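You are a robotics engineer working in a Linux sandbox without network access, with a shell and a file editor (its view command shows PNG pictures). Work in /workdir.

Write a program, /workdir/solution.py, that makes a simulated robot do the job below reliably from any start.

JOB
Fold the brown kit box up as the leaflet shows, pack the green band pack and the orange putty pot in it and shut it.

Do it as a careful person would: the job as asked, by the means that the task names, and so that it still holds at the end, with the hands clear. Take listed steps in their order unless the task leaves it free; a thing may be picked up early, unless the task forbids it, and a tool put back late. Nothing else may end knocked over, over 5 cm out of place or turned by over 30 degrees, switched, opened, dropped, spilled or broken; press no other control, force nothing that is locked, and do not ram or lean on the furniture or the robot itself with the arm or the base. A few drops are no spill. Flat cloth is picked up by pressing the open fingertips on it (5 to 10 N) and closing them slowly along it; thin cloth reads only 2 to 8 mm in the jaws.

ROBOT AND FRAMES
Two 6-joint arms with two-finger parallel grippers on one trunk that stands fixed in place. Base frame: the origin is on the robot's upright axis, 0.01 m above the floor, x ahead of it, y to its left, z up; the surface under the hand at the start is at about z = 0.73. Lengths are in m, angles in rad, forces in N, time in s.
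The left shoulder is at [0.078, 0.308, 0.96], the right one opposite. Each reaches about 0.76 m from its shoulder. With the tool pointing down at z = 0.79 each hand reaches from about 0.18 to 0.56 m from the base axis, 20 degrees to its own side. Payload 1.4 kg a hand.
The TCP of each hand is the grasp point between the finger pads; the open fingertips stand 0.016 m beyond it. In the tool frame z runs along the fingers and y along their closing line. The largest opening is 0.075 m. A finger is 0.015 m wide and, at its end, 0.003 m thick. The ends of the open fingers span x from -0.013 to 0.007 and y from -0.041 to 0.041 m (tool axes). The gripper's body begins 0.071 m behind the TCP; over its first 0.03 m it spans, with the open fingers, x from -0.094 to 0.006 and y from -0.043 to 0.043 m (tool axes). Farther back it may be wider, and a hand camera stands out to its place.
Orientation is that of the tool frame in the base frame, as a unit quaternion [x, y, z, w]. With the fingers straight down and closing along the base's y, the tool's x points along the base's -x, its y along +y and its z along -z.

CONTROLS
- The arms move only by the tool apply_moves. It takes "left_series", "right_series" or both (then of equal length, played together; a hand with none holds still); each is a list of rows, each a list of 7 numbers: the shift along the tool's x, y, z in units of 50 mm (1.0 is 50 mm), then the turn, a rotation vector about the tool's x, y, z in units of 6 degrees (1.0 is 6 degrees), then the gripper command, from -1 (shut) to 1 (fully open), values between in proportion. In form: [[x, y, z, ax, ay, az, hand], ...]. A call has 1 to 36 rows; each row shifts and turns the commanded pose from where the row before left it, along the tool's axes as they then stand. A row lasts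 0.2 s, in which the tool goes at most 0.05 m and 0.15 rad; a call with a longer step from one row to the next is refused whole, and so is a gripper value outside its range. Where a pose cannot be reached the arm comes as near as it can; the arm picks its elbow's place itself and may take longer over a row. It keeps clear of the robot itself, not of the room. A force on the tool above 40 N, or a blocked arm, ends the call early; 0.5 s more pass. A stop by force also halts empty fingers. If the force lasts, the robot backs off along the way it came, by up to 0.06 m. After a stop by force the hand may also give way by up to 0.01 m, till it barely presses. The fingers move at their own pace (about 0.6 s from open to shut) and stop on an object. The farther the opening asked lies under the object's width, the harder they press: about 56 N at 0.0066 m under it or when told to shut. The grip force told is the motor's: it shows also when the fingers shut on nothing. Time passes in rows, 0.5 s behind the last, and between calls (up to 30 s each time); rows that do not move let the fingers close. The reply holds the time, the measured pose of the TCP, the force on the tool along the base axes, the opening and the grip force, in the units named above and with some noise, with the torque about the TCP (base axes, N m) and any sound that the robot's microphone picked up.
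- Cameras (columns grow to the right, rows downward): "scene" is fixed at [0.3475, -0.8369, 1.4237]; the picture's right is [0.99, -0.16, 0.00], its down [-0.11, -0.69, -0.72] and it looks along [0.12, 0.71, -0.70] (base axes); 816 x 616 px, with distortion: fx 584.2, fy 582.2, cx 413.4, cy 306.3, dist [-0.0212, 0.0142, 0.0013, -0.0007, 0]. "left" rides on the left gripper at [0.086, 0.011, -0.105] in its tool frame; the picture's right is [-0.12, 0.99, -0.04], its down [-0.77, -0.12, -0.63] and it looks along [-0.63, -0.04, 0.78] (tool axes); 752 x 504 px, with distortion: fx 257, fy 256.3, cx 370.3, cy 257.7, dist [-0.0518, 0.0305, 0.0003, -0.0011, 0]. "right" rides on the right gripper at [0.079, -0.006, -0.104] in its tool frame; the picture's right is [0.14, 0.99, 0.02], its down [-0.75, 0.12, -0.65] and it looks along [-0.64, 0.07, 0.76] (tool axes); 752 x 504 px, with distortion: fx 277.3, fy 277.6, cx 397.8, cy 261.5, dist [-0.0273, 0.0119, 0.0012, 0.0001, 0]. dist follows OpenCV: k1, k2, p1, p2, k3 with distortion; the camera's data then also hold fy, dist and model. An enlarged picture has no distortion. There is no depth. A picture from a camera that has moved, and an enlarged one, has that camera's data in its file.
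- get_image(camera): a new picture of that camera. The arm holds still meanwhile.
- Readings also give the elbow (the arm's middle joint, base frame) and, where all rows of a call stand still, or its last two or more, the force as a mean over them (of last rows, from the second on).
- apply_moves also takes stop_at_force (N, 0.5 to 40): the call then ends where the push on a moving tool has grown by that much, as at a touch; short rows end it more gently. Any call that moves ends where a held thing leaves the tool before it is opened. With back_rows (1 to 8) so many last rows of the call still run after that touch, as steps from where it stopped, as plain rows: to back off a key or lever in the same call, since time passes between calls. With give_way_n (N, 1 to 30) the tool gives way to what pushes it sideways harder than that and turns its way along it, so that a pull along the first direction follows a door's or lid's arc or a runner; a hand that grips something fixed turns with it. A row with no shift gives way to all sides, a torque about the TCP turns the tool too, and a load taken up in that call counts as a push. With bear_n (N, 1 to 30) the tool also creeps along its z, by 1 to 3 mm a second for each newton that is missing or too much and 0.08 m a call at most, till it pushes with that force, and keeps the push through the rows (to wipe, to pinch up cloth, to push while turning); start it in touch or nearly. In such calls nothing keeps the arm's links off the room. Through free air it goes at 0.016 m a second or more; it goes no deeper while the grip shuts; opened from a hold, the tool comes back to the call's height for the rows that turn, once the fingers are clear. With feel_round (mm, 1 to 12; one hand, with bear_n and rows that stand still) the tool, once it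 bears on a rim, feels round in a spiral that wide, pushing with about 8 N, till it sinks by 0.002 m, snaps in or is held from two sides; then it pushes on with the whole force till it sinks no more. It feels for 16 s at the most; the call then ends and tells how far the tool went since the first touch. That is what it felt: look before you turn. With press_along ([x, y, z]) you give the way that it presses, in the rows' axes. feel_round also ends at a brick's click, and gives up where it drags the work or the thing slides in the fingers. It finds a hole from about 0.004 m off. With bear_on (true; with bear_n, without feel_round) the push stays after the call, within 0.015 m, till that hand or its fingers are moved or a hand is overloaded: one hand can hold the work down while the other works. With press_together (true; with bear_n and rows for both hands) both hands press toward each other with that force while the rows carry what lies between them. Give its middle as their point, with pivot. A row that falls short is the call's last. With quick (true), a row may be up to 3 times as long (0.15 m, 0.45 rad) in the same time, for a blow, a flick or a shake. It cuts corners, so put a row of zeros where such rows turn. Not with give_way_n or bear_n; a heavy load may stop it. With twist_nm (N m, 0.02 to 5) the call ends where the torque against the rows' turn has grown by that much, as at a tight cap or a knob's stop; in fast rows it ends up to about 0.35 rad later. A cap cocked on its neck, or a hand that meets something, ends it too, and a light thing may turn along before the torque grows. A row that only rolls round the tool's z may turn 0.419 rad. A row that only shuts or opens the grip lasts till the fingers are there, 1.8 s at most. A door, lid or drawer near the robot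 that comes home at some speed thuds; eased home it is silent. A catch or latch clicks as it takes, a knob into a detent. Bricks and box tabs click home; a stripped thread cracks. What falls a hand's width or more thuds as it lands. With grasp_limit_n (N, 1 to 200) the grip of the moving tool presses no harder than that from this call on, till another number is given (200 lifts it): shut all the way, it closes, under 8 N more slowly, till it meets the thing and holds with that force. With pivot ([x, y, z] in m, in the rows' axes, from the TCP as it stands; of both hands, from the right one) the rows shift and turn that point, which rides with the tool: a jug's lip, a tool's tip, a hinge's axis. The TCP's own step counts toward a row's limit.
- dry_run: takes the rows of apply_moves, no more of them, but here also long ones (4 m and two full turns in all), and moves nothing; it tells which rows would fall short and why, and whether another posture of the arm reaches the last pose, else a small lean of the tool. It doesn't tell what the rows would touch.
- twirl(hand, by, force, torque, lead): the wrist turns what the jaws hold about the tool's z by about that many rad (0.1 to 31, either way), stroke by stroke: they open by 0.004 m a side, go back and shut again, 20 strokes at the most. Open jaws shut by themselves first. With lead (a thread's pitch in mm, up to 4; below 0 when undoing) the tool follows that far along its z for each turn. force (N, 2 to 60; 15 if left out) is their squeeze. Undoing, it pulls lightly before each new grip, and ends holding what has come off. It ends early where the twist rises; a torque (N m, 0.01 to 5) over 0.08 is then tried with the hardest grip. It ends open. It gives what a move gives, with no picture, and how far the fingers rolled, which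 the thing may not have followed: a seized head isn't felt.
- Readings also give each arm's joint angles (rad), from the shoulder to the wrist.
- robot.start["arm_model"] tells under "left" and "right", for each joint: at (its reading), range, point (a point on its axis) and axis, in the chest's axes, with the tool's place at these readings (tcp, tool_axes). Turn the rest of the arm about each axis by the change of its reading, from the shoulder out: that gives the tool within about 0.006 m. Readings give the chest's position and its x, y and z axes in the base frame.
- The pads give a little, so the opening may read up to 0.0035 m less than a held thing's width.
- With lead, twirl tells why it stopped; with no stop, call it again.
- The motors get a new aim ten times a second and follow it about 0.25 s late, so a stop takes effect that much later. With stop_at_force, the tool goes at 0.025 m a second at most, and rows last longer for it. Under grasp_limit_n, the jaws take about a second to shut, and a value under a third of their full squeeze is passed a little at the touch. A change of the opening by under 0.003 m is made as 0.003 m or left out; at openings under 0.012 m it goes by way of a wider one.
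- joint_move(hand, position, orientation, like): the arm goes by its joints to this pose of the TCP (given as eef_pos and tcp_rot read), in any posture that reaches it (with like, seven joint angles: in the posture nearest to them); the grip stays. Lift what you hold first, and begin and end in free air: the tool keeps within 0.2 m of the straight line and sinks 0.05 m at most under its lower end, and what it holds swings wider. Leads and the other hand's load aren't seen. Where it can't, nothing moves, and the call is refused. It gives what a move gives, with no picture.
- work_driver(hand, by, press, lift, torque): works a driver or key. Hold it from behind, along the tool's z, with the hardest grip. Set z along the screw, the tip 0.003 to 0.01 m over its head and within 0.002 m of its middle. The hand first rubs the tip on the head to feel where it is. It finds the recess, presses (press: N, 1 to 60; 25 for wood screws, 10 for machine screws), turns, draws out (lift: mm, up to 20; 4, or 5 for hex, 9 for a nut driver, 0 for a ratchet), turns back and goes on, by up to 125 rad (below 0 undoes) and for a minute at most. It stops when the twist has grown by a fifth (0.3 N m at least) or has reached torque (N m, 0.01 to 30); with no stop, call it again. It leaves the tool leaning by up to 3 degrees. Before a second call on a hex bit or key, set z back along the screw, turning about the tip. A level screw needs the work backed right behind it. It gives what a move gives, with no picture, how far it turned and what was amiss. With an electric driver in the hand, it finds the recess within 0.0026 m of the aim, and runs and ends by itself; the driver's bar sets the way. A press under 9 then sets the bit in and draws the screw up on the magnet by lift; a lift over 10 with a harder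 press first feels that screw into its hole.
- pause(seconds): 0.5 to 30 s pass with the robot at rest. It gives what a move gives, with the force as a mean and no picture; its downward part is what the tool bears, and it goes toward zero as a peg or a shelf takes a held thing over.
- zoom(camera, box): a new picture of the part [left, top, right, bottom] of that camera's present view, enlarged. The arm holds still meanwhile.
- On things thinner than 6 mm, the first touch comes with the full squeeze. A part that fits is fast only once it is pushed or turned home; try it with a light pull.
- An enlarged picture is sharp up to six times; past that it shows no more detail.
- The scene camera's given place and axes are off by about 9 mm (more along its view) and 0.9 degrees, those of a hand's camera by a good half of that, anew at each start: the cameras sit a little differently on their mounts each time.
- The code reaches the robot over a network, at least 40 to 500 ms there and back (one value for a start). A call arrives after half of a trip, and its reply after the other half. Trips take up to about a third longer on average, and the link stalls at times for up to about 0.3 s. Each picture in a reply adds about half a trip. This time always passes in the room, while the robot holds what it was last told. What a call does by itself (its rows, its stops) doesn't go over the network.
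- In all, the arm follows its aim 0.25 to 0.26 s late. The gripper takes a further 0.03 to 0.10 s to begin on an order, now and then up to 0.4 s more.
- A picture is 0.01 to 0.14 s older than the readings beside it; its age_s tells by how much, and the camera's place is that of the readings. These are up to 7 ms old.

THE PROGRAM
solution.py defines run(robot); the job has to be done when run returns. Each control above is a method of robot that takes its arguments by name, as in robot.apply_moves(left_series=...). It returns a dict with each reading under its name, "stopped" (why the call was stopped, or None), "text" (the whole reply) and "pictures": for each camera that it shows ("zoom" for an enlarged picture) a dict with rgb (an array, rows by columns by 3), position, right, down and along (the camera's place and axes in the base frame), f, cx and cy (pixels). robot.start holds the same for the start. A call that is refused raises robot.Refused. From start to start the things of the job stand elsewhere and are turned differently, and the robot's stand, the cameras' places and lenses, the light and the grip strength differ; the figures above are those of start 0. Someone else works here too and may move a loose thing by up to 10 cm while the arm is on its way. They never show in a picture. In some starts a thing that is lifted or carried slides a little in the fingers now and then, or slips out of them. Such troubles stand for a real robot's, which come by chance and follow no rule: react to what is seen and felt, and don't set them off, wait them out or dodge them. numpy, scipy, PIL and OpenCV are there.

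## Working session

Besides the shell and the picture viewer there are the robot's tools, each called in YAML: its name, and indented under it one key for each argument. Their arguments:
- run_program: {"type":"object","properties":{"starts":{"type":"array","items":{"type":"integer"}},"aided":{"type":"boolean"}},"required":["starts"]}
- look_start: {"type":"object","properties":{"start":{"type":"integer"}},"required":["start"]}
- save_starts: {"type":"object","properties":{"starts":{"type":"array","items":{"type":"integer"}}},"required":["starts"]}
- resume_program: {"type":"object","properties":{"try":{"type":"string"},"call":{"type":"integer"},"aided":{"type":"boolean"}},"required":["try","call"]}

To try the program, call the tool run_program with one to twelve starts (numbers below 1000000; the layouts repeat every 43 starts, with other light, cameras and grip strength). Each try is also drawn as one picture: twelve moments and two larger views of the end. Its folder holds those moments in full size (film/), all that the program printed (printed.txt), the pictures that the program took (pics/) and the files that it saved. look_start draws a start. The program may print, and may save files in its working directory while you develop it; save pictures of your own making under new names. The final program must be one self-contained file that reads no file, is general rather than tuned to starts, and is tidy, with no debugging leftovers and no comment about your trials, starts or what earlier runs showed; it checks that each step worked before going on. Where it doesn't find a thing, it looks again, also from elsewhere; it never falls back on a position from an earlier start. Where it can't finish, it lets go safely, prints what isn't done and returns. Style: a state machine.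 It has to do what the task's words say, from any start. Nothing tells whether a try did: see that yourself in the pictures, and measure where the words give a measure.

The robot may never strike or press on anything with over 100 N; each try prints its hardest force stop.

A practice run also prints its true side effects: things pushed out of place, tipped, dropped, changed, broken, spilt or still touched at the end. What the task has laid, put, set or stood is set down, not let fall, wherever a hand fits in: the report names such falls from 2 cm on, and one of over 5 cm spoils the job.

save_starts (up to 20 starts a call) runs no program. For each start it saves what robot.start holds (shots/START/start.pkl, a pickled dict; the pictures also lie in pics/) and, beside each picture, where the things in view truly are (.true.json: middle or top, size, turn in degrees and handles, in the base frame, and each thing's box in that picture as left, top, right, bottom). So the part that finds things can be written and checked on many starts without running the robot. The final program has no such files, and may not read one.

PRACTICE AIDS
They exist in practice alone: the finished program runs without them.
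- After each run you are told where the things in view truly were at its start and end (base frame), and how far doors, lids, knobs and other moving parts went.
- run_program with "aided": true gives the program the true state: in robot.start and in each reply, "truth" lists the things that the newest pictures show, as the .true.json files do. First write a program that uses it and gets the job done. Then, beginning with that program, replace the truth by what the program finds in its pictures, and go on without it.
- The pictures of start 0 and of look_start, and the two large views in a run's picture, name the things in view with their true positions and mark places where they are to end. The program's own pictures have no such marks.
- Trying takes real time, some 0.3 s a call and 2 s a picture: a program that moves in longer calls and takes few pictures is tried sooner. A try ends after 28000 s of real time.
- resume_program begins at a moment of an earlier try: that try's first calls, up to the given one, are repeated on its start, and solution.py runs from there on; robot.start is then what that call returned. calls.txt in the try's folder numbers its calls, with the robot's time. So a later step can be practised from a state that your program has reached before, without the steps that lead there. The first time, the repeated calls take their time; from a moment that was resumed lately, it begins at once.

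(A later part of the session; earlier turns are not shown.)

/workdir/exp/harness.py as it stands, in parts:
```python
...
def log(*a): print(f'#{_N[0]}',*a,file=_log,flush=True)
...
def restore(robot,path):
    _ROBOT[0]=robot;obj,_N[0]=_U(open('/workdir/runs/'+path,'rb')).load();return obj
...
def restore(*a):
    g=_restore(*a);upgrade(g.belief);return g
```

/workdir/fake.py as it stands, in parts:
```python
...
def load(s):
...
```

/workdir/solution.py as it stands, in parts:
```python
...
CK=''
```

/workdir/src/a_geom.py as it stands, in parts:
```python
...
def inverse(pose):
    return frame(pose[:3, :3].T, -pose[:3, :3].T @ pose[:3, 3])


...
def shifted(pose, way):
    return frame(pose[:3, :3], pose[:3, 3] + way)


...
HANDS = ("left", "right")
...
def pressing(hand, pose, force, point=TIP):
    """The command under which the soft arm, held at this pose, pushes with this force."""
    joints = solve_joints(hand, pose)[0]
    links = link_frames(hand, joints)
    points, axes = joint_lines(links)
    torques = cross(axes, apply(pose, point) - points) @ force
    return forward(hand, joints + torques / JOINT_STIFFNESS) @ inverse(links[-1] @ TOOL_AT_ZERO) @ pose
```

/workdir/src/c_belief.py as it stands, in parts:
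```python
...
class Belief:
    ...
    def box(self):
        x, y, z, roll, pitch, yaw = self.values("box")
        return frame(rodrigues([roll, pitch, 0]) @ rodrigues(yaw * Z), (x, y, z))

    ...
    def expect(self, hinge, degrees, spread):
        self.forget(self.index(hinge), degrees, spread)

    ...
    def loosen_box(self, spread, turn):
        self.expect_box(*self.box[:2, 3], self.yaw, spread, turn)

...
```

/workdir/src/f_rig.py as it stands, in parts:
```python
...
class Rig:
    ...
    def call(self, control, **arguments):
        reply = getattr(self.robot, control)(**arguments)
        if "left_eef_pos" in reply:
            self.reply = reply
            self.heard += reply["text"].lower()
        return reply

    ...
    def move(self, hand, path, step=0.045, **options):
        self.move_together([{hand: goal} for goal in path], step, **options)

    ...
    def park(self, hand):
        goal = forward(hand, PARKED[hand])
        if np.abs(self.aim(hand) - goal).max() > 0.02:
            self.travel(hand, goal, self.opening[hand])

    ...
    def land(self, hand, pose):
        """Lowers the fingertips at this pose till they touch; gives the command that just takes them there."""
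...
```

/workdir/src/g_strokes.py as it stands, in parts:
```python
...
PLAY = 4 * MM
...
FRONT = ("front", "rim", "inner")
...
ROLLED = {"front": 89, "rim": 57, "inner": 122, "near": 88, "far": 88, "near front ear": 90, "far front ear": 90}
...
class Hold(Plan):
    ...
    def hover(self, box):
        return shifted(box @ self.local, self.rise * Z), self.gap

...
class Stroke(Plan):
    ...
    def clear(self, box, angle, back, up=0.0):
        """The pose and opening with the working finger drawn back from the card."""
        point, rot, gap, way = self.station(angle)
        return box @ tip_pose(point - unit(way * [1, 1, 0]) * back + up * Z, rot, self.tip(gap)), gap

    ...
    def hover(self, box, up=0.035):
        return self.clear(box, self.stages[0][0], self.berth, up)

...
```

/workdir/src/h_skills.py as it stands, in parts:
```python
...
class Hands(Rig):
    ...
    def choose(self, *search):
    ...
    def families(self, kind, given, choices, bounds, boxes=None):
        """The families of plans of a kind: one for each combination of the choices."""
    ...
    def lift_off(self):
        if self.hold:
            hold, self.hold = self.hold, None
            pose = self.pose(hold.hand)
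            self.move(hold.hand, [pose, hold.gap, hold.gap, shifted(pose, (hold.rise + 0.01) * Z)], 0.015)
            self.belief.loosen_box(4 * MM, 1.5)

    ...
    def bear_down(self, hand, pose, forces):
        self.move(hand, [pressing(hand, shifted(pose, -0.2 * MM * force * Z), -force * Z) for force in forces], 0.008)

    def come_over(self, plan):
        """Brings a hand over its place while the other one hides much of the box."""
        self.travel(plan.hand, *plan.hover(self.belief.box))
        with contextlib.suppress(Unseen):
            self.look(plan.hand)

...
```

```bash
cd /workdir && ./A 085:8 420 600 | grep -v -E "item|lowered|felt" | sed -E 's/ tilt \[.*\]//; s/ gap [0-9.]+ [0-9.]+//' | awk '!/ fit / || /front=/' | cut -c1-330
```

```text
/workdir/runs/085_start8 89/75/87 near=88 nfe=89 ffe=89
#428 left tip [-23.7 71.8 30] lag [1.3 -6.2 -1.8] F [-0.4 2.2 2.6] 90/70/105 near=88 nfe=90 ffe=90
#438 right tip [-2.7 62 3.9] lag [-5.2 2.4 6.3] F [-2.8 -2.4 6.9]
#439 right tip [-5.8 73.1 0.3] lag [-0.3 23.1 24] F [-1.7 3.6 13.3]
#440 roomiest 4.3 20 Hold left [-19 75] lean [-3 9] x [-0.6 -0.8] Hold right [-6 60] lean [-10 -38] x [-1 0.2]
#448 left tip [-18.7 74.6 54.7] lag [0.1 0.4 1.6] F [3 -0.9 9.7]
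#449 left tip [-22 84 42.4] lag [6.4 -55.4 30.9] F [2 -2.2 33]
#449 right tip [-2.2 70.7 -0] lag [0.6 22.5 23.7] F [-0.2 2.4 11.3] 90/70/109 90/70/109 90/70/109
#456 left tip [-22.8 83.6 42] lag [5.5 -55.7 30.5] F [2.5 -2.9 34.4]
#456 right tip [-3.1 71.6 0.1] lag [-0.3 23.4 23.8] F [-0.1 -0.5 12.6] 90/70/109 90/70/108 90/70/109
#463 left tip [-23.2 83.1 42] lag [5.1 -56.2 30.5] F [3.2 -3 35]
#463 right tip [-2.4 70.8 -0] lag [0.4 22.6 23.7] F [0.5 1 12.7] 90/70/108 90/70/108 90/70/108
#470 left tip [-23 83.3 42.1] lag [5.3 -56 30.6] F [-0.9 2.6 32.5]
#470 right tip [-2.1 71.8 -0.2] lag [0.7 23.7 23.6] F [-1.6 -0 13.7] 90/70/108 90/70/108 90/70/108
#478 TROUBLE the tabs have not clicked
#490 fit lr 0.78 d [-6 2 2] 0 front=52/52 rim=44~4/42 inner=62~4/64 nfe=79~3/84
#490 roomiest 16.6 1 Grip right far at-0 f1 p1 g0
#493 right tip [88.7 -1.7 27.9] lag [-2.9 -1.8 2] F [-1.3 -0.1 0.3]
#494 left tip [-11.7 622.2 240.9] lag [1 -1.2 -0.6] F [2.8 1.2 1.8]
#494 right tip [85 -50.3 28.2] lag [-5.1 -1 0.2] F [5.8 -0.2 -2.3]
#504 right tip [-0.9 -34.8 3.5] lag [-3.8 0.7 3.7] F [-3 -3 11.8]
#505 right tip [-4.1 -40.2 1.7] lag [24 26.4 16.8] F [2.7 2.7 11.7]
#514 A front=-0 rim=-0 inner=0 near=86 far=85 nfe=75 ffe=79
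#516 fit l 0.76 d [-7 7 2] 0 front=12/12 rim=11~5/12 inner=21~5/17 CK
#522 left tip [9.4 116.6 49.5] lag [2.8 -1.1 -0] F [-3.6 3.8 0.7]
#527 left tip [2.7 43.9 83.8] lag [1.8 1.4 0.1] F [1 1.3 1.1]
#531 fit l 0.64 d [-11 10 2] 1 front=17/23 rim=29~5/21 inner=37~4/30 near=86/79 nfe=0~7/75 nbe=-24~10/96 CK
#531 roomiest 16.8 1 Grip right far at0 f1 p1 g0
#536 fit r 0.61 d [-7 7 2] 1 front=17/23 rim=29~5/21 inner=37~4/30 near=86/79 nfe=0~7/75 nbe=-24/96
#539 fit r 0.71 d [-6 4 2] 0 front=17/23 rim=29~5/21 inner=37~4/30 near=37/79 nfe=0~7/75 nbe=-26/96
#540 right tip [89.3 0.3 27.5] lag [-2.2 0.4 1.5] F [3.5 0.2 -0.4]
#541 left tip [-105.6 651.3 239.4] lag [3.9 2.7 -0.6] F [2.9 2.2 2.3]
#541 right tip [100.9 4.1 30.9] lag [-0.9 0.4 2.9] F [-4.6 -2 0.3]
#551 right tip [4.5 -66.6 0.8] lag [-0.9 -1.6 3.6] F [-0.6 -0.7 7.9]
#552 right tip [-0.8 -70.1 -1.5] lag [23.5 23.6 10.5] F [2.3 2.4 18.2]
#556 TROUBLE the box does not look as expected
#569 fit lr 0.78 d [-7 1 2] 1 front=24/19 rim=12~4/21 inner=44~3/30
#576 right tip [4 -60.3 3.5] lag [-1.8 -1.6 3.4] F [-1.2 -1.5 9.5]
#577 right tip [-0.5 -64.3 1.4] lag [22.9 24.2 12] F [3.2 3.3 14]
#586 left tip [10.8 132.9 62.4] lag [-0.3 2.4 -0.4] F [-0.4 0.3 2.4]
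#590 left tip [15.6 43.2 83.5] lag [4.6 1.9 -0.3] F [-4.8 8.7 0.6]
#593 fit l 0.72 d [-7 6 2] 0 front=17/24 rim=24~5/21 inner=43~5/30 near=83/77 nbe=91/96 far=86/81 CK
```

```bash
cd /workdir && ./A 085:9 395 650 | grep -v -E "item|lowered|felt" | sed -E 's/ tilt \[.*\]//; s/ gap [0-9.]+ [0-9.]+//' | awk '!/ fit / || /front=/' | cut -c1-330
```

```text
/workdir/runs/085_start9
#396 fit l 0.75 d [-6 -6 1] -1 front=42/42 rim=23~5/22 inner=6~5/6 CK
#402 left tip [17 91.3 70.1] lag [0.2 4.7 0.9] F [-4.8 5.5 2.5] 90/32/9 near=78 far=73 nfe=94 ffe=97 93/52/25 near=81 far=79 nfe=105 ffe=111
#411 left tip [17.4 84.4 66.1] lag [-1.1 6.2 -4.4] F [0.7 1.5 -1.8] 89/50/111 near=87 far=87 nfe=90 ffe=90
#426 released
#428 left tip [16.4 76 30] lag [4.2 -2 -2.1] F [-5 4.4 -0.8] 90/57/122 near=88 far=88 nfe=90 ffe=90
#439 right tip [-23.3 61.1 4.8] lag [3.6 1.9 6.7] F [-1.8 -0.6 6.9]
#440 right tip [-36.3 69.4 -3.2] lag [22.5 28.9 37.4] F [1.9 1.7 11.9]
#441 roomiest 5.7 22 Hold left [50 75] lean [2 17] x [-0.6 -0.8] Hold right [-34 60] lean [-23 -38] x [-0.9 0.3]
#451 left tip [50 75.5 55.4] lag [-0.4 2.6 4.1] F [3.2 1 6.2]
#452 left tip [45.1 81 41.5] lag [1.8 -48.9 40.2] F [0.4 0.8 30.3]
#452 right tip [-33.6 69.8 -4.7] lag [22.8 28.1 36.1] F [1.7 1.6 12] 90/71/109 90/73/107 90/73/106
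#459 left tip [45.9 81.5 41.3] lag [2.5 -48.3 39.9] F [-0 1.2 31.2]
#459 right tip [-40.4 72.2 -4] lag [16 30.1 36.6] F [-1.2 0.3 15.9] 90/75/104 90/78/102 90/77/102
#466 left tip [46 82.2 41.1] lag [2.7 -47.6 39.7] F [2.9 -1 30.7]
#466 right tip [-42.7 73 -3.4] lag [13.7 30.9 37.3] F [0.2 0.2 13.6] 90/77/102 90/79/100 90/78/102
#473 left tip [45.9 83.1 41.2] lag [2.6 -46.7 39.9] F [2.1 0.4 29.4]
#473 right tip [-44.3 73.3 -3.3] lag [12.1 31.3 37.4] F [-0.5 1.2 12.4] 90/78/101 90/79/100 90/78/101
#481 TROUBLE the tabs have not clicked
#490 fit lr 0.80 d [-5 -8 2] -1 front=89/90 rim=104~3/76 inner=77~3/104 nfe=85/90 ffe=97/90
#490 roomiest 22.6 1 Grip right near at-0 f1 p-0 g0
#493 right tip [-92.7 -0 28.6] lag [-1.2 0 2.6] F [0.4 0 0.8]
#494 left tip [-257.4 535.7 241.2] lag [-3.4 1.5 -1] F [2.6 2.8 2.1]
#494 right tip [-67.7 -35.2 29.5] lag [-2.5 -2.1 1.6] F [2.2 4 -2]
#505 right tip [5.1 -43.3 2.1] lag [-0.7 -3 6] F [-0.3 -1.4 6.6]
#506 right tip [5 -44.3 0.8] lag [-0.1 -1.2 11.1] F [0.5 0.8 20.5]
#514 left tip [-2 175 -0.3] lag [1.2 1.2 4.5] F [5.4 -2.7 8.6]
#519 left tip [12.9 118.2 7.6] lag [-0.5 5.1 -0.2] F [0.7 -0.6 0.1]
#522 left tip [9.9 102.7 56.6] lag [0.5 -0.1 1.8] F [-6.5 4.6 0.3]
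#525 fit l 0.69 d [-4 -8 2] -1 front=89~10/90 rim=81~10/74 inner=61~7/105 nfe=85/90 ffe=97/90 CK
#534 right tip [-4.8 -60.5 2.4] lag [-2.3 -1 4] F [-3 -1.4 6.4]
#535 right tip [-4.3 -65.4 -0.6] lag [4.2 32.7 25.4] F [1.9 2.2 18.1]
#542 TEXT None ['heard: click, click'] 90/84/95 near=90 far=89 nfe=90 ffe=90
#547 fit l 0.61 d [-2 -8 2] -1 front=58~3/90 rim=25~6/84 inner=36~6/95 nfe=85/90 ffe=97/90 CK
#547 roomiest 14.0 1 Grip left near at-0 f-1 p7 g0
#551 fit l 0.80 d [-4 -8 2] -1 front=58~3/90 rim=25~6/84 inner=36~6/95 nfe=85/90
#552 left tip [-90.6 1.9 25.8] lag [0.9 2 -0.2] F [2 -2.2 2]
#553 left tip [-87.5 -66.6 28] lag [2.1 -1.6 0.1] F [-3.9 5.1 0.8]
#553 right tip [-69.8 -415.2 242.4] lag [-0.3 1.5 4] F [-0.7 0.9 -2.5]
#556 fit ls 0.70 d [-4 -9 2] -1 front=58~3/90 rim=25~6/84 inner=36~6/95 nfe=85/90
#560 fit r 0.84 d [-5 -9 2] -1 front=58~3/90 rim=25~6/84 inner=36~6/95
#568 right tip [6.8 -183.2 0.3] lag [-1.5 1.6 8.6] F [2.4 -0.1 12.6]
#569 right tip [7.3 -182.5 0.2] lag [-15 0.3 9.8] F [2 -0.7 14.6]
#571 fit l 0.64 d [-6 -6 2] -1 front=57/90 rim=25~6/84 inner=36~6/95 nfe=85/90 ffe=97/90
#575 left tip [10.4 79.9 48.2] lag [-1.6 1.2 1.4] F [-6 4.6 0.8] 90/84/95 far=89 nfe=90 ffe=90 90/84/95 far=89 nfe=90 ffe=90
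#583 left tip [9.7 75.3 31.3] lag [2 -2.7 -0.8] F [-3.7 2.5 0.5] 90/84/96 far=89 nfe=90 ffe=90
#588 fit r 0.82 d [-4 -2 0] -1 front=96/90 rim=59/84 inner=30/96 near=98/90 nfe=27/90
#594 right tip [-27.4 62.1 4.8] lag [0.3 3 8.4] F [-1.5 -1.8 6.2]
#595 right tip [-38.7 70.5 0.1] lag [22 30.8 41.4] F [-1.7 -2.2 20.9]
#596 roomiest 5.7 24 Hold left [29 75] lean [-3 17] x [-0.7 -0.7] Hold right [-36 60] lean [-22 -38] x [-0.9 0.3]
#598 fit l 0.65 d [-7 -5 1] 0 front=95/90 rim=59/84 inner=30/96 near=98/90 nfe=27/90 90/84/96
#608 left tip [28.9 73.7 49.9] lag [-1.6 1.1 3.7] F [-7 5 6.3]
#609 left tip [22.6 79.9 37] lag [10.5 -51.4 38.1] F [3.7 -0.7 33.8]
#609 right tip [-36.1 65.5 -0.3] lag [20.6 30.5 40.6] F [-1 -2.5 17.3] 90/84/96 90/84/97 90/83/97
#616 left tip [23.5 81.7 37] lag [11.3 -49.5 38.2] F [3.1 -1.7 33.8]
#616 right tip [-33.7 66.2 0.2] lag [23.1 31.4 41.4] F [-0.6 -3.4 18.9] 90/83/97 90/84/97 90/82/97
#623 left tip [23.3 81.2 36.8] lag [11.1 -50 38] F [2.8 -1 34.4]
#623 right tip [-38.8 66.6 -0.1] lag [17.9 31.8 41] F [-0.8 -0.3 15.9] 90/82/97 90/84/96 90/82/97
#630 left tip [23.7 81.7 36.8] lag [11.5 -49.6 38] F [4 -0.1 35.1]
#630 right tip [-41 68.4 -0.3] lag [15.6 33.5 40.8] F [-0.7 -1 17.2] 90/82/97 90/84/96 90/82/97
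#638 TROUBLE the tabs have not clicked
#647 fit lr 0.89 d [-6 -9 1] -1 front=89/90 rim=99/82 inner=82/97
```

```bash
cd /workdir && ls runs/085_start8/pics | grep png | tail -60 | tr '\n' ' '; sed -n '440,456p' runs/085_start8/calls.txt | cut -c1-80
```

```text
376_right.png 378_right.png 389_left.png 406_left.png 411_right.png 421_left.png 433_left.png 440_right.png 444_right.png 445_zoom.png 448_right.png 459_left.png 460_scene.png 465_left.png 477_left.png 480_left.png 484_right.png 485_scene.png 494_left.png 495_left.png 502_left.png 504_left.png 507_left.png 509_left.png 511_left.png 515_left.png 517_left.png 519_left.png 522_left.png 524_left.png 526_left.png 529_left.png 540_left.png 544_right.png 547_right.png 551_right.png 552_zoom.png 554_right.png 563_left.png 569_left.png 571_left.png 573_left.png 586_left.png 587_scene.png 592_right.png 594_right.png 595_scene.png 599_right.png 600_zoom.png 602_right.png 611_left.png 612_scene.png 620_left.png 624_right.png 625_scene.png 627_right.png 636_left.png 637_scene.png 639_left.png 649_left.png 440 1064.5 s apply_moves
441 1072.6 s apply_moves
442 1073.0 s get_image
443 1073.9 s get_image
444 1076.1 s apply_moves
445 1077.3 s apply_moves
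446 1078.7 s apply_moves
447 1079.8 s apply_moves
448 1081.0 s apply_moves
449 1084.3 s apply_moves
450 1084.8 s get_image
451 1089.0 s apply_moves
452 1089.5 s get_image
453 1091.9 s apply_moves
454 1095.7 s apply_moves
455 1096.1 s get_image
456 1099.5 s apply_moves
```

```bash
cd /workdir && rm -f tmp/m.png; python3 - <<'EOF'
import cv2,numpy as np
ims=[]
for n in (495,502,509):
    im=cv2.imread(f'runs/085_start8/pics/{n}_left.png');ims.append(cv2.resize(im[150:350,250:500],None,fx=2.2,fy=2.2,interpolation=cv2.INTER_CUBIC))
cv2.imwrite('tmp/m.png',np.hstack(ims))
EOF
cat tmp/cl.py; python3 tmp/cl.py 085; python3 tmp/cl.py 083
```

```text
import sys,re,glob
for r in sys.argv[1:]:
  for d in sorted(glob.glob('/workdir/runs/'+r.replace(':','_start')+('' if ':' in r else '_*'))):
    L=open(d+'/log.txt').read().split('\n');out=[];on=0
    for i,l in enumerate(L):
        m=re.search(r' A front=(\d+) rim=(\d+) inner=(\d+)( near)?',l)
        if m and m[4] and int(m[3])>108 and ' tip ' in L[i-1] and not on: on=1;out.append('\n'+d[14:]+' '+l.split()[0]+' pinch gap '+re.search(r'gap (\S+ \S+)',L[i-1])[1]+' '+re.search(r'tip (\[.*?\])',L[i-1])[1]);n=0
        if not on: continue
        if m: out.append(f'{m[2]}/{m[3]}={sum(map(int,m.groups()[:3]))}');n+=1
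        elif ' tip ' in l and n<3:
            v=[np for np in re.findall(r'\[(.*?)\]',l)];f=lambda s:','.join(f'{float(x):.0f}' for x in s.split())
            out.append(f"\n   {l.split()[2][0]} tip {f(v[0])} lag {f(v[1])} F {f(v[2])} t {f(v[3])}")
        elif ' fit ' in l: out.append('d'+re.search(r' d (\[.*?\] \S+)',l+' d [] 0')[1])
        if 'click' in l or 'TROUBLE' in l: out.append('CLICK' if 'TEXT' in l else 'FAIL');on=0
    print(re.sub(' +',' ',' '.join(out)),end='')

085_start13 #354 pinch gap 8.4 33.1 [25. 77.1 30.5] 56/122=269 d[ 1. 2. -4.] 0 
 r tip -4,63,1 lag 5,5,8 F -1,-1,7 t -29,-33 
 r tip -21,71,-3 lag 32,41,42 F -1,-3,17 t -26,-32 d[ 1. -2. -1.] 0 59/119=268 
 l tip -51,75,56 lag -1,1,4 F -2,1,8 t 3,11 
 l tip -55,81,45 lag -5,-41,28 F 1,-2,29 t 3,10 
 r tip -22,69,-4 lag 31,40,41 F -1,-1,18 t -26,-32 78/102=270 CLICK
085_start2 #381 pinch gap 8.4 32.1 [24.2 75.7 27.1] 57/122=269 d[ 2. -2. 1.] -1 
 r tip -22,61,3 lag 2,2,5 F -3,-2,8 t -21,-38 
 r tip -33,73,-2 lag 16,26,31 F 1,-1,14 t -19,-37 d[ 1. -6. 3.] 0 60/119=269 
 l tip -50,73,57 lag -2,-0,4 F -3,3,9 t -3,17 CLICK
085_start4 #372 pinch gap 8.4 34.4 [12.1 74.6 32.1] 60/119=269 d[ 2. -1. -1.] -1 
 r tip -27,61,5 lag 2,1,3 F -2,-1,6 t -24,-39 
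 r tip -35,72,-2 lag 24,26,35 F -1,-1,17 t -23,-38 d[ 2. -5. 1.] 0 60/119=269 
 l tip -12,75,56 lag -1,-0,4 F 1,2,7 t -12,8 CLICK
085_start6 #355 pinch gap 8.7 39.1 [25.2 75.9 29.2] 69/111=270 d[-5. -6. -1.] 0 
 r tip -6,60,2 lag 3,3,6 F -2,-2,6 t -30,-33 
 r tip -22,70,-5 lag 30,32,42 F 1,-1,13 t -27,-32 FAIL
085_start9 #429 pinch gap 8.8 31.7 [16.4 76. 30. ] 57/122=269 d[-4. -5. -2.] -1 
 r tip -23,61,5 lag 4,2,7 F -2,-1,7 t -23,-39 
 r tip -36,69,-3 lag 22,29,37 F 2,2,12 t -22,-37 d[ -2. -11. 2.] -1 59/120=269 
 l tip 50,76,55 lag -0,3,4 F 3,1,6 t 3,17 
 l tip 45,81,42 lag 2,-49,40 F 0,1,30 t 4,15 
 r tip -34,70,-5 lag 23,28,36 F 2,2,12 t -22,-37 71/109=270 73/107=270 73/106=269 75/104=269 78/102=270 77/102=269 77/102=269 79/100=269 78/102=270 78/101=269 79/100=269 78/101=269 FAIL
083_start13 #363 pinch gap 9.2 29.2 [11.4 76.7 31.1] 54/123=267 d[ 0. 7. -5.] -1 
 r tip -16,63,6 lag 2,4,7 F -2,-1,7 t -26,-36 
 r tip -25,70,-2 lag 33,36,40 F -1,-2,18 t -25,-34 d[ 1. 1. -2.] 0 59/120=269 
 l tip -22,74,55 lag -1,0,5 F -3,4,8 t -9,10 
 l tip -29,80,43 lag 28,-53,30 F 2,-1,30 t -8,8 
 r tip -27,66,-3 lag 32,36,39 F 2,2,15 t -25,-34 72/108=270 CLICK
083_start4 #414 pinch gap 8.6 37.4 [ 7.9 82.9 30.3] 57/122=269 d[ 3. 3. -2.] 0 
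 r tip -32,61,5 lag 0,0,3 F -3,-1,7 t -21,-40 
 r tip -39,71,-1 lag 21,28,34 F -1,-1,19 t -19,-39 d[ 1. -3. -0.] 0 60/120=270 
 l tip -47,75,58 lag -0,1,5 F 0,-1,7 t -16,16 CLICK
083_start6 #393 pinch gap 9.0 28.8 [29.3 75.5 31.6] 54/123=267 d[-11. -3. -1.] 1 
 r tip -17,61,0 lag 5,3,5 F -3,-2,8 t -23,-33 
 r tip -25,72,-3 lag 25,26,29 F 2,1,12 t -21,-32 d[-4. -2. 1.] 0 59/120=269 
 l tip -49,75,56 lag -5,0,4 F -1,2,7 t 4,11 
 l tip -52,83,43 lag -11,-47,32 F 1,-2,30 t 5,9 
 r tip -28,64,-3 lag 25,26,29 F 0,2,12 t -21,-32 74/106=270 79/101=270 79/101=270 CLICK
083_start9 #417 pinch gap 13.0 27.8 [19.7 73.1 34.9] 44/116=250 d[-11. -1. -9.] 0 
 r tip -41,60,4 lag -4,2,3 F -2,-2,8 t -16,-40 
 r tip -47,73,1 lag 11,28,35 F 2,0,14 t -16,-40 d[-10. -8. -6.] -1 57/121=268 
 l tip -49,77,57 lag 0,2,6 F -3,1,7 t 0,17 
 l tip -56,83,46 lag 41,-38,25 F 2,-3,32 t 2,16 
 r tip -46,66,0 lag 10,28,34 F 1,0,15 t -15,-40 70/109=269 70/109=269 69/109=268 69/109=268 70/109=269 74/106=270 CLICK
```

View /workdir/tmp/m.png

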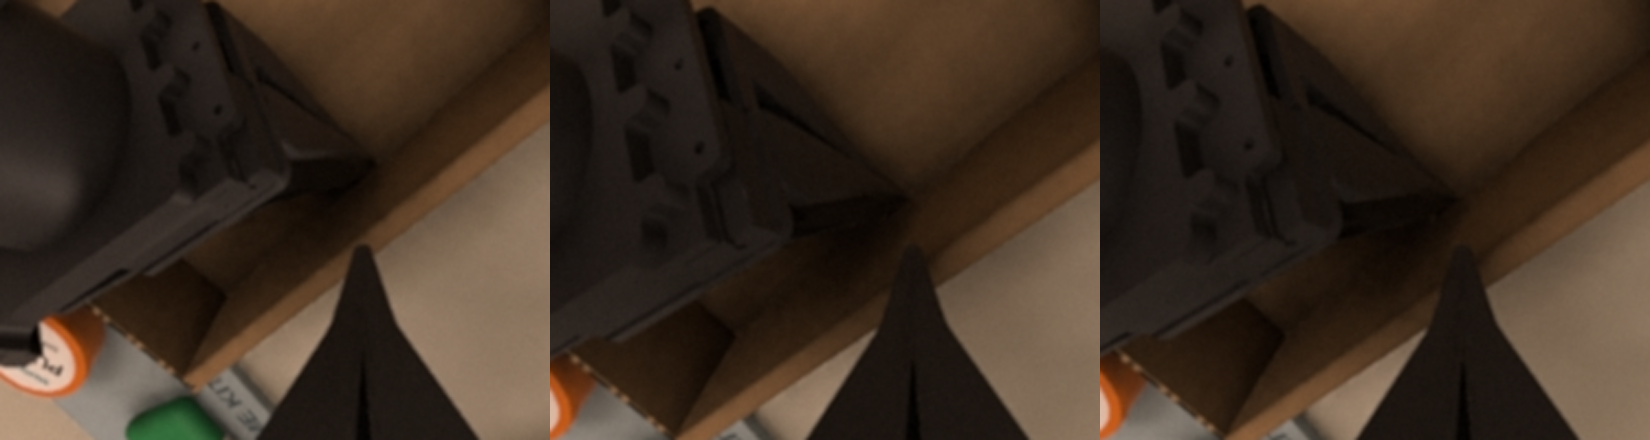

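```bash
cd /workdir && ls runs/085_start8/pics | grep -E "^502"; ls runs/085_start8 | grep -v -E "^(fit|ck)" | tr '\n' ' '; ls runs/085_start8 | grep ck | tr '\n' ' '; ls runs/085_start9 | grep ck | tr '\n' ' '; python3 - <<'EOF'
import pickle
d=pickle.load(open('/workdir/runs/085_start9/fit598.pkl','rb'))
for k in('inner','rim','front','B'): print(d['truth'].get(k))
print(list(d['truth']))
EOF
ls exp | tr '\n' ' '
```

```text
502_left.json
502_left.png
calls.txt film film.png log.txt pics printed.txt solution.py ck021.pkl ck051.pkl ck069.pkl ck103.pkl ck143.pkl ck179.pkl ck221.pkl ck236.pkl ck253.pkl ck268.pkl ck305.pkl ck321.pkl ck329.pkl ck358.pkl ck384.pkl ck516.pkl ck531.pkl ck593.pkl ck021.pkl ck053.pkl ck091.pkl ck113.pkl ck136.pkl ck166.pkl ck209.pkl ck250.pkl ck268.pkl ck297.pkl ck314.pkl ck322.pkl ck351.pkl ck370.pkl ck396.pkl ck525.pkl ck547.pkl ck676.pkl ck695.pkl ck713.pkl ck735.pkl {'name': 'brown kit box inner wall', 'centre': [0.406, -0.044, 0.774], 'handles': [[0.406, -0.044, 0.756]], 'moves': 'turns', 'axis': [1.0, -0.1, 0.0], 'pivot': [0.406, -0.044, 0.8], 'now': 96.5, 'shut_open': [90.0, 0.0]}
{'name': 'brown kit box wall top', 'centre': [0.406, -0.041, 0.8], 'moves': 'turns', 'axis': [1.0, -0.1, 0.0], 'pivot': [0.407, -0.037, 0.799], 'now': 83.8, 'shut_open': [90.0, 0.0]}
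{'name': 'brown kit box front wall', 'centre': [0.407, -0.038, 0.773], 'moves': 'turns', 'axis': [1.0, -0.1, 0.0], 'pivot': [0.407, -0.038, 0.746], 'now': 89.6, 'shut_open': [90.0, 0.0]}
{'name': 'brown kit box', 'centre': [0.399, -0.119, 0.746], 'size': [0.183, 0.163, 0.003], 'yaw': 174.0, 'tilt': 0, 'foot_top_z': [0.745, 0.748]}
['B', 'green band pack', 'orange putty pot', 'near front ear', 'inner', 'front', 'rim', 'near', 'far', 'near back ear', 'far back ear', 'back', 'suction unit', 'kit goods board', 'lid', 'near wing']
c1.py c2.py drag.py e1.py e10.py e11.py e12.py e13.py e14.py e15.py e16.py e17.py e18.py e19.py e2.py e3.py e4.py e5.py e6.py e7.py e8.py e9.py fakehooks.py harness.py job.py meet.py p0.py pull.py rig0.py u.py 
```

```bash
cd /workdir && grep -n -A16 "^def pressing" src/*.py | cut -d- -f2- | cut -c1-150; cat > exp/c3.py <<'EOF'
VERB=0
def prec(g,cam,tag):
    g.call('get_image',camera=cam);f,r,i=(_T[n]['now'] if n in _T else np.nan for n in FRONT);a=np.radians(np.cumsum([f,r,i]));L=np.array([53,6.9,48.4])
    Bi=inverse(g.belief.box)
    log('P',tag,f,r,i,'y%.2f z%.2f'%(81.5+L@np.cos(a),L@np.sin(a)),*[(Bi[:3,:3]@g.reply[h+'_ft_force']).round() for h in HANDS],_T.get('B',{}).get('centre'));_T.clear()
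def main(robot):
    g=restore(robot,CK);g.call('pause',seconds=.5);b=g.belief
    for n,a in dict(ROLLED,rim=75,inner=104).items(): b.expect(n,a,1)
    g.lift_off();g.park('left')
    press,chock=g.choose(g.families(Press,('left',27),[],[(-0.05, 0.05), (-180, 180), (-30, 30), (-10, 35)]),g.families(Chock, ("right", 15), [], [(-0.065, 0.065), (-180, 180), (-35, 35), (-45, -10)]))
    g.come_over(chock);g.land('right',b.box@chock.local);onward=b.box[:3,1];seat=shifted(b.box@chock.local,(chock.slack+PLAY)*onward)
    def chocking(*forces): g.move('right',[pressing('right',seat,p*onward-d*Z,chock.tip) for p,d in forces],0.006)
    prec(g,'right','start')
    for p in (2,5,8,12,16): chocking((p,1));prec(g,'right',f'push{p}')
    chocking((3,1));g.move('right',[chock.hover(b.box)],.01);g.park('right');b.loosen_box(.01,3)
    g.come_over(press);pose=g.land('left',b.box@press.local)
    for f in (3,8,14,20,27,32,0): g.bear_down('left',pose,(f,));prec(g,'left',f'press{f}')
EOF
./mk exp/c3.py 085_start9/ck525.pkl
```

```text
src/a_geom.py:212:def pressing(hand, pose, force, point=TIP):
213-    """The command under which the soft arm, held at this pose, pushes with this force."""
214-    joints = solve_joints(hand, pose)[0]
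215-    links = link_frames(hand, joints)
216-    points, axes = joint_lines(links)
217-    torques = cross(axes, apply(pose, point) - points) @ force
218-    return forward(hand, joints + torques / JOINT_STIFFNESS) @ inverse(links[-1] @ TOOL_AT_ZERO) @ pose
```

resume_program:
  try: "085_start9"
  call: 525
  aided: true

```text
start 9: the program ran to its end; ended at 1183 s after 43 calls; force stops 1, the hardest at 46 N; side effects: kit box roll is still touched; picture: runs/086_start9/film.png
truly, at the start (base frame, m): brown kit box middle [0.403, -0.193, 0.746], turned -178.0 degrees; green band pack middle [0.657, 0.011, 0.764], turned -90.0 degrees; brown kit box inside top [0.403, -0.195, 0.748], turned -178.0 degrees; orange putty pot middle [0.635, -0.112, 0.767], turned -140.0 degrees; blue plug middle [0.31, 0.4, 0.762], turned 86.0 degrees; red plug middle [0.308, 0.369, 0.762], turned -92.0 degrees; black plug middle [0.307, 0.338, 0.762], turned 86.0 degrees; yellow plug middle [0.305, 0.307, 0.762], turned 86.0 degrees; brown kit box right side middle [0.284, -0.197, 0.746], turned to 0.0 degrees (shut 90.0, open 0.0); brown kit box right back ear middle [0.288, -0.304, 0.746], turned to -0.0 degrees (shut 90.0, open 0.0); green plug middle [0.303, 0.276, 0.762], turned 86.0 degrees; brown kit box back wall middle [0.406, -0.302, 0.746], turned to 0.0 degrees (shut 90.0, open 0.0); brown kit box right front ear middle [0.282, -0.089, 0.746], turned to 0.0 degrees (shut 90.0, open 0.0); brown kit box front wall middle [0.4, -0.085, 0.746], turned to 0.0 degrees (shut 90.0, open 0.0); brown kit box right lid wing middle [0.301, -0.411, 0.747], turned to -0.0 degrees (shut 90.0, open 0.0); brown kit box wall top middle [0.399, -0.055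, 0.746], turned to 0.0 degrees (shut 90.0, open 0.0)
truly, at the end (base frame, m): brown kit box middle [0.404, -0.091, 0.746], turned 173.0 degrees; green band pack middle [0.657, 0.011, 0.764], turned -90.0 degrees; brown kit box inside top [0.404, -0.092, 0.748], turned 173.0 degrees; orange putty pot middle [0.635, -0.112, 0.767], turned -140.0 degrees; brown kit box wall top middle [0.413, -0.013, 0.8], turned to 80.4 degrees (shut 90.0, open 0.0); brown kit box inner wall middle [0.412, -0.017, 0.774], turned to 98.7 degrees (shut 90.0, open 0.0); brown kit box front wall middle [0.413, -0.01, 0.773], turned to 90.2 degrees (shut 90.0, open 0.0); brown kit box right front ear middle [0.35, -0.006, 0.774], turned to 90.1 degrees (shut 90.0, open 0.0); brown kit box right side middle [0.312, -0.08, 0.773], turned to 88.8 degrees (shut 90.0, open 0.0); brown kit box left side middle [0.495, -0.101, 0.773], turned to 88.8 degrees (shut 90.0, open 0.0); brown kit box right back ear middle [0.332, -0.161, 0.774], turned to 89.7 degrees (shut 90.0, open 0.0); brown kit box left back ear middle [0.458, -0.173, 0.774], turned to 95.0 degrees (shut 90.0, open 0.0); suction unit middle [0.397, 0.183, 0.803], turned 177.0 degrees; brown kit box back wall middle [0.391, -0.198, 0.746], turned to -0.0 degrees (shut 90.0, open 0.0); kit goods board middle [0.65, -0.029, 0.75], turned -98.0 degrees; brown kit box lid flap middle [0.368, -0.398, 0.746], turned to 0.0 degrees (shut 90.0, open 0.0)
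truly, parts that move: brown kit box right side turns from 90 (shut) to 0 (open) degrees: 0 at the start, 0 to 144.2 on the way, 88.8 at the end; brown kit box right back ear turns from 90 (shut) to 0 (open) degrees: -0 at the start, -22.3 to 154 on the way, 89.7 at the end; brown kit box back wall turns from 90 (shut) to 0 (open) degrees: 0 at the start, -12.6 to 2.3 on the way, -0 at the end; brown kit box right front ear turns from 90 (shut) to 0 (open) degrees: 0 at the start, -22.3 to 139.1 on the way, 90.1 at the end; brown kit box front wall turns from 90 (shut) to 0 (open) degrees: 0 at the start, 0 to 92.6 on the way, 90.2 at the end; brown kit box right lid wing turns from 90 (shut) to 0 (open) degrees: -0 at the start, -0 to 0.5 on the way, 0.4 at the end; brown kit box wall top turns from 90 (shut) to 0 (open) degrees: 0 at the start, -0.3 to 80.4 on the way, 80.4 at the end; brown kit box lid turns from 90 (shut) to 0 (open) degrees: 0.5 at the start, -4.8 to 0.7 on the way, 0 at the end
```

```bash
cd /workdir; ./B . 
```

```text
#528 roomiest 9.9 15
#536 P start 89.7 74.1 104.8 y73.97 z6.54 [2 2 2] [-3 -2 6] [0.397, -0.124, 0.746]
#538 P push2 89.7 74.1 104.8 y73.97 z6.54 [2 2 1] [-2 -3 1] [0.397, -0.122, 0.746]
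#540 P push5 89.7 73.9 105.0 y73.98 z6.56 [3 2 2] [-3 -1 2] [0.399, -0.117, 0.746]
#542 P push8 89.7 73.7 105.2 y73.98 z6.58 [2 2 3] [-1 -2 1] [0.4, -0.108, 0.746]
#544 P push12 89.7 73.6 105.3 y73.99 z6.60 [2 2 2] [2 0 -2] [0.401, -0.098, 0.746]
#546 P push16 89.7 73.6 105.3 y73.99 z6.60 [2 2 3] [-2 -3 2] [0.403, -0.088, 0.746]
#559 P press3 90.2 73.6 105.3 y73.93 z6.53 [4 -1 7] [0 0 -2] [0.403, -0.088, 0.746]
#561 P press8 90.1 74.0 104.9 y73.93 z6.50 [-5 2 11] [-0 -0 -3] [0.403, -0.088, 0.746]
#563 P press14 90.1 76.4 102.6 y73.94 z6.22 [-2 2 19] [0 -0 -2] [0.403, -0.088, 0.746]
#565 P press20 90.0 78.4 100.7 y73.98 z5.99 [-2 1 25] [-0 -0 -2] [0.403, -0.088, 0.746]
#566 TEXT None ['heard: click, click']
#567 P press27 89.6 80.4 98.7 y73.98 z5.81 [4 -1 33] [-0 -0 -2] [0.403, -0.088, 0.746]
#568 TEXT stopped in row 2 (left hand): the force on the tool passed its limit at 46 N 
#568 Traceback (most recent call last): >run:2989 >main:3041 >bear_down:1868 >move:1095 >move_together:1088
<run_path>.Trouble: a move was cut short
```

```bash
cd /workdir && cat src/e_room.py | sed -n '1,220p'; grep -E "#428|#43[0-9]" runs/085_start8/log.txt | cut -c1-170 | head -3
```

```text
# ----------------------------------------------------------------------------
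# Room to move
# ----------------------------------------------------------------------------

DIRECTIONS = np.array([heading(137.5 * i) * np.sqrt(1 - z * z) + z * Z
                       for i, z in enumerate(np.linspace(0.005, 0.995, 90))] + [X, Y, Z])
AMPLE, ENOUGH, TIGHT, HOPELESS = 20 * MM, 3 * MM, -4.5 * MM, -60 * MM
PADDING = np.repeat([7 * MM, 14 * MM], [len(hand_parts(0.0)), len(LINK_PARTS)])
MOST_STRAIN = 0.12
FINGER_PARTS = 6
ASIDE = [heading(bearing) * distance for distance in (0.04, 0.08, 0.13) for bearing in range(0, 360, 45)]
CHANCE = np.random.default_rng(0)


class Trouble(Exception):
    """A step did not work."""


class NoRoom(Trouble):
    """A step cannot be made where things now stand."""


class Unseen(Trouble):
    """The pictures do not show what they should."""


def extents(parts, directions):
    along = parts.transpose(1, 0, 2).astype(np.float32) @ directions
    return along.min(0), along.max(0)


def distances(these, those):
    """The gaps between two sets of convex pieces that are given by their extents."""
    return np.maximum(these[0][:, None] - those[1], those[0] - these[1][:, None]).max(2)


class Space:
    """What one arm has to keep clear of: the box, and convex pieces with the distances to be kept."""

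    def __init__(self, hand, offsets, box, angles, pieces, touching):
        self.hand, self.offsets, self.box, self.angles, self.touching = hand, offsets, box, angles, touching
        faces = [unit(np.cross(piece[1] - piece[0], Z)) for piece, _ in pieces if np.ptp(piece[:, :2]) > 1]
        self.directions = np.vstack([DIRECTIONS, box[:3, :2].T, *faces]).T.astype(np.float32)
        self.pieces = np.concatenate([extents(piece[None], self.directions) for piece, _ in pieces], 1)
        self.needs = np.array([np.broadcast_to(need, 2) for _, need in pieces]).T
        self.load = np.zeros((0, 8, 3))
        self.folded = functools.lru_cache(50)(self.fold)

    def fold(self, changes):
        """The extents of all pieces with the box so folded, and the distances that each arm part keeps."""
        frames = panel_frames({**self.angles, **dict(changes)})
        slabs = np.array([apply(self.box @ frames[name], panel.slab) for name, panel in PANELS.items()])
        fingers = [-1 if name in self.touching or pose[2, 2] > 0.99 > 100 * pose[2, 3] else 5 * MM
                   for name, pose in frames.items()]
        needs = np.c_[[fingers, [4 * MM] * len(PANELS)], self.needs]
        others = len(hand_parts(0.0)) + len(LINK_PARTS) + len(self.load) - FINGER_PARTS
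        return (np.concatenate([extents(slabs, self.directions), self.pieces], 1),
                np.repeat(needs, (FINGER_PARTS, others), 0))

    def reach(self, pose):
        """The joints for a pose, and their margins to the limits, counted like distances."""
        joints, stretch = solve_joints(self.hand, pose)
        both = np.array([joints, joints + self.offsets])
        margins = np.minimum(both - JOINT_LOW, JOINT_HIGH - both).min(0)
        return joints, np.append(margins * 0.1, stretch) - 5 * MM

    def rooms(self, pose, gap, angles=()):
        """The spare distances of the arm at this pose: to its limits, to the table and to each piece."""
        joints, margins = self.reach(pose)
        parts = np.concatenate([arm_parts(self.hand, pose, round(gap, 3), joints), apply(pose, self.load)])
        pieces, needs = self.folded(tuple(dict(angles).items()))
        self.last = distances(extents(parts, self.directions), pieces) - needs
        return np.r_[margins, parts[4:, :, 2].min() - self.box[2, 3] - 6 * MM, self.last.min(0)]

    def room(self, pose, gap):
        return self.rooms(pose, gap).min()

    def sweep(self, corners):
        """The poses along straight lines in joint space."""
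        for a, b in zip(corners, corners[1:]):
            count = int(np.abs((b - a) * [3, 3, 2, 1.5, 1.5, 1]).max() / 0.13) + 1
            for share in np.arange(1, count + 1) / count:
                yield forward(self.hand, a + (b - a) * share)

    def route(self, start, goal, gap):
        """Poses that lead through free air from start to goal."""
        def joints(pose):
            return solve_joints(self.hand, pose)[0]

        ends = joints(start), joints(goal)
        if self.room(goal, gap) < 3 * TIGHT:
            raise Trouble("the %s hand's way is barred" % self.hand)
        ends_room = [min(self.room(pose, gap), 10 * MM) - 3 * MM for pose in (start, goal)]

        def shortfall(pose):
            return min(10 * MM, *(room + 0.1 * np.linalg.norm(pose[:3, 3] - end[:3, 3])
                                  for room, end in zip(ends_room, (start, goal)))) - self.room(pose, gap)

        def detours():
            yield []
            for height in (0.03, 0.06, 0.1, 0.15):
                over = [joints(shifted(pose, height * Z)) for pose in (start, goal)]
                yield from (over[:1], over[1:], over)
            for way, height in itertools.product(ASIDE, (0.02, 0.06, 0.12)):
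                out, back = ([joints(shifted(pose, way + up * Z)) for up in (0, height)] for pose in (start, goal))
                yield from (back[::-1], out, out + back[::-1])
            for spread in np.linspace(0.1, 0.6, 400):
                share = CHANCE.random()
                yield [end + (PARKED[self.hand] - end) * share * CHANCE.random(6) + CHANCE.normal(0, spread / 2, 6)
                       for end in ends]

        for detour in detours():
            corners = [ends[0], *detour, ends[1]]
            if all(shortfall(pose) <= 0 for pose in self.sweep(corners)):
                return list(self.sweep(corners))[:-1] + [goal]
        raise Trouble("the %s arm finds no free way" % self.hand)


PARKED = {"left": np.array([0.7, -0.05, 0.2, 1.2, 0.0, 0.0]),
          "right": np.array([-0.7, -0.05, 0.2, 1.2, 0.0, 0.0])}


class Option:
    """One way to use a hand: a plan that is made from numbers between bounds, and the room that it has.

    The plan's stands are the space, pose, opening and folds at which it needs room, and any command
    that goes beyond the pose.
    """

    def __init__(self, family, shares):
        make, bounds, stands = self.family = family
        self.shares = np.clip(shares, 0, 1)
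        self.plan = make(*(low + share * (high - low) for (low, high), share in zip(bounds, self.shares)))
        self.poses, rooms = [], [self.plan.spare]
        for space, pose, gap, angles, *commands in stands(self.plan):
            rooms.append(space.rooms(pose, gap, angles))
            for command in commands:
                strain = np.linalg.norm((command - pose)[:3, 3])
                rooms.append(np.append(space.reach(command)[1] + 4 * MM, (MOST_STRAIN - strain) / 3))
            self.poses += [(p, round(gap, 3)) for p in (pose, *commands)]
        self.rooms = np.concatenate(rooms)

    def extents(self):
        parts = np.concatenate([arm_parts(self.plan.hand, *pose) for pose in self.poses])
        low, high = extents(parts, DIRECTIONS.T.astype(np.float32))
        padding = np.tile(PADDING.astype(np.float32), len(self.poses))[:, None]
        return low - padding, high + padding


class Team:
    """An option for one hand, or one for each hand."""

    def __init__(self, options, pair_cost=None):
        self.options, self.pair_cost = options, pair_cost
        self.plans = [option.plan for option in options]
        self.shares = np.concatenate([option.shares for option in options])
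        rooms, costs = [option.rooms for option in options], [plan.cost for plan in self.plans]
        if len(options) == 2:
            apart = distances(*(option.extents for option in options)).min(1)
            rooms.append(apart.reshape(len(options[0].poses), -1).min(1))
            costs.append(pair_cost(*self.plans) if pair_cost else 0)
        rooms = np.concatenate(rooms)
        self.room = rooms.min()
        self.misfit = np.r_[0.08 * np.maximum(1 - rooms / AMPLE, 0) ** 2, np.sqrt(np.add(costs, MM))]
        self.cost = self.misfit @ self.misfit

    def changed(self, change):
        changes = np.split(change, [len(self.options[0].shares)])
        return Team([Option(option.family, option.shares + part) if part.any() else option
                     for option, part in zip(self.options, changes)], self.pair_cost)

    def improved(self, steps):
        """The team after some damped Gauss-Newton steps."""
        if not steps or not len(self.shares):
            return self
        nudges = np.where(self.shares < 0.5, 0.01, -0.01)
        slopes = np.array([self.changed(nudge).misfit - self.misfit for nudge in np.diag(nudges)]).T / nudges
        slopes[:, (self.shares % 1 == 0) & (self.misfit @ slopes * nudges > 0)] = 0
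        for damping in (1, 8, 60, 400):
            normal = slopes.T @ slopes + damping * self.cost * np.eye(len(nudges))
            better = self.changed(-np.linalg.solve(normal, self.misfit @ slopes))
            if better.cost < 0.99 * self.cost:
                return better.improved(steps - 1)
        return self


def cheapest(teams, count):
    return sorted(teams, key=lambda team: team.cost)[:count]


def best_teams(firsts, seconds=(), pair_cost=None):
    """Searches families of options, for one hand or for two, for the most room at the least cost."""
    def draw(families, count, kept, steps):
        for family in families:
            drawn = CHANCE.normal(0.5, 0.3, (count if family[1] else 1, len(family[1])))
            for team in cheapest([Team([Option(family, shares)]) for shares in drawn], kept):
                if team.room > HOPELESS:
                    yield team.improved(steps)

    teams = [team for team in draw(firsts, 14, 2, 2) if team.room > HOPELESS / 3]
    if teams and seconds:
        teams = [Team(first.options + second.options, pair_cost) for second in draw(seconds, 120, 12, 1)
                 for first in teams if first.plans[0].hand != second.plans[0].hand]
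    for kept, steps in ((10, 1), (4, 3), (2, 10)):
        teams = [team.improved(steps) for team in cheapest(teams, kept)]
    return teams


def roomiest(*search):
    """The room of the best team, and its plans."""
    teams = []
    for earlier in range(3):
        teams = cheapest(teams + best_teams(*search), 1)
        if teams and teams[0].room > ENOUGH - earlier * 2.5 * MM:
            break
    log_team(teams)
    return (teams[0].room, teams[0].plans) if teams else (HOPELESS, None)
#428 t1037.4 left tip [-23.7  71.8  30. ] lag [ 1.3 -6.2 -1.8] F [-0.4  2.2  2.6] gap 10.9 30.2 tilt [-11.    2.5]
#433 fit r 0.61 [ 353. -174.] 5 d [-7. -0. -1.] 0  rim=57/72 inner=123/108
#438 t1058.8 right tip [-2.7 62.   3.9] lag [-5.2  2.4  6.3] F [-2.8 -2.4  6.9] gap 0.0 41.8 tilt [ -9.2 -39.4]
```

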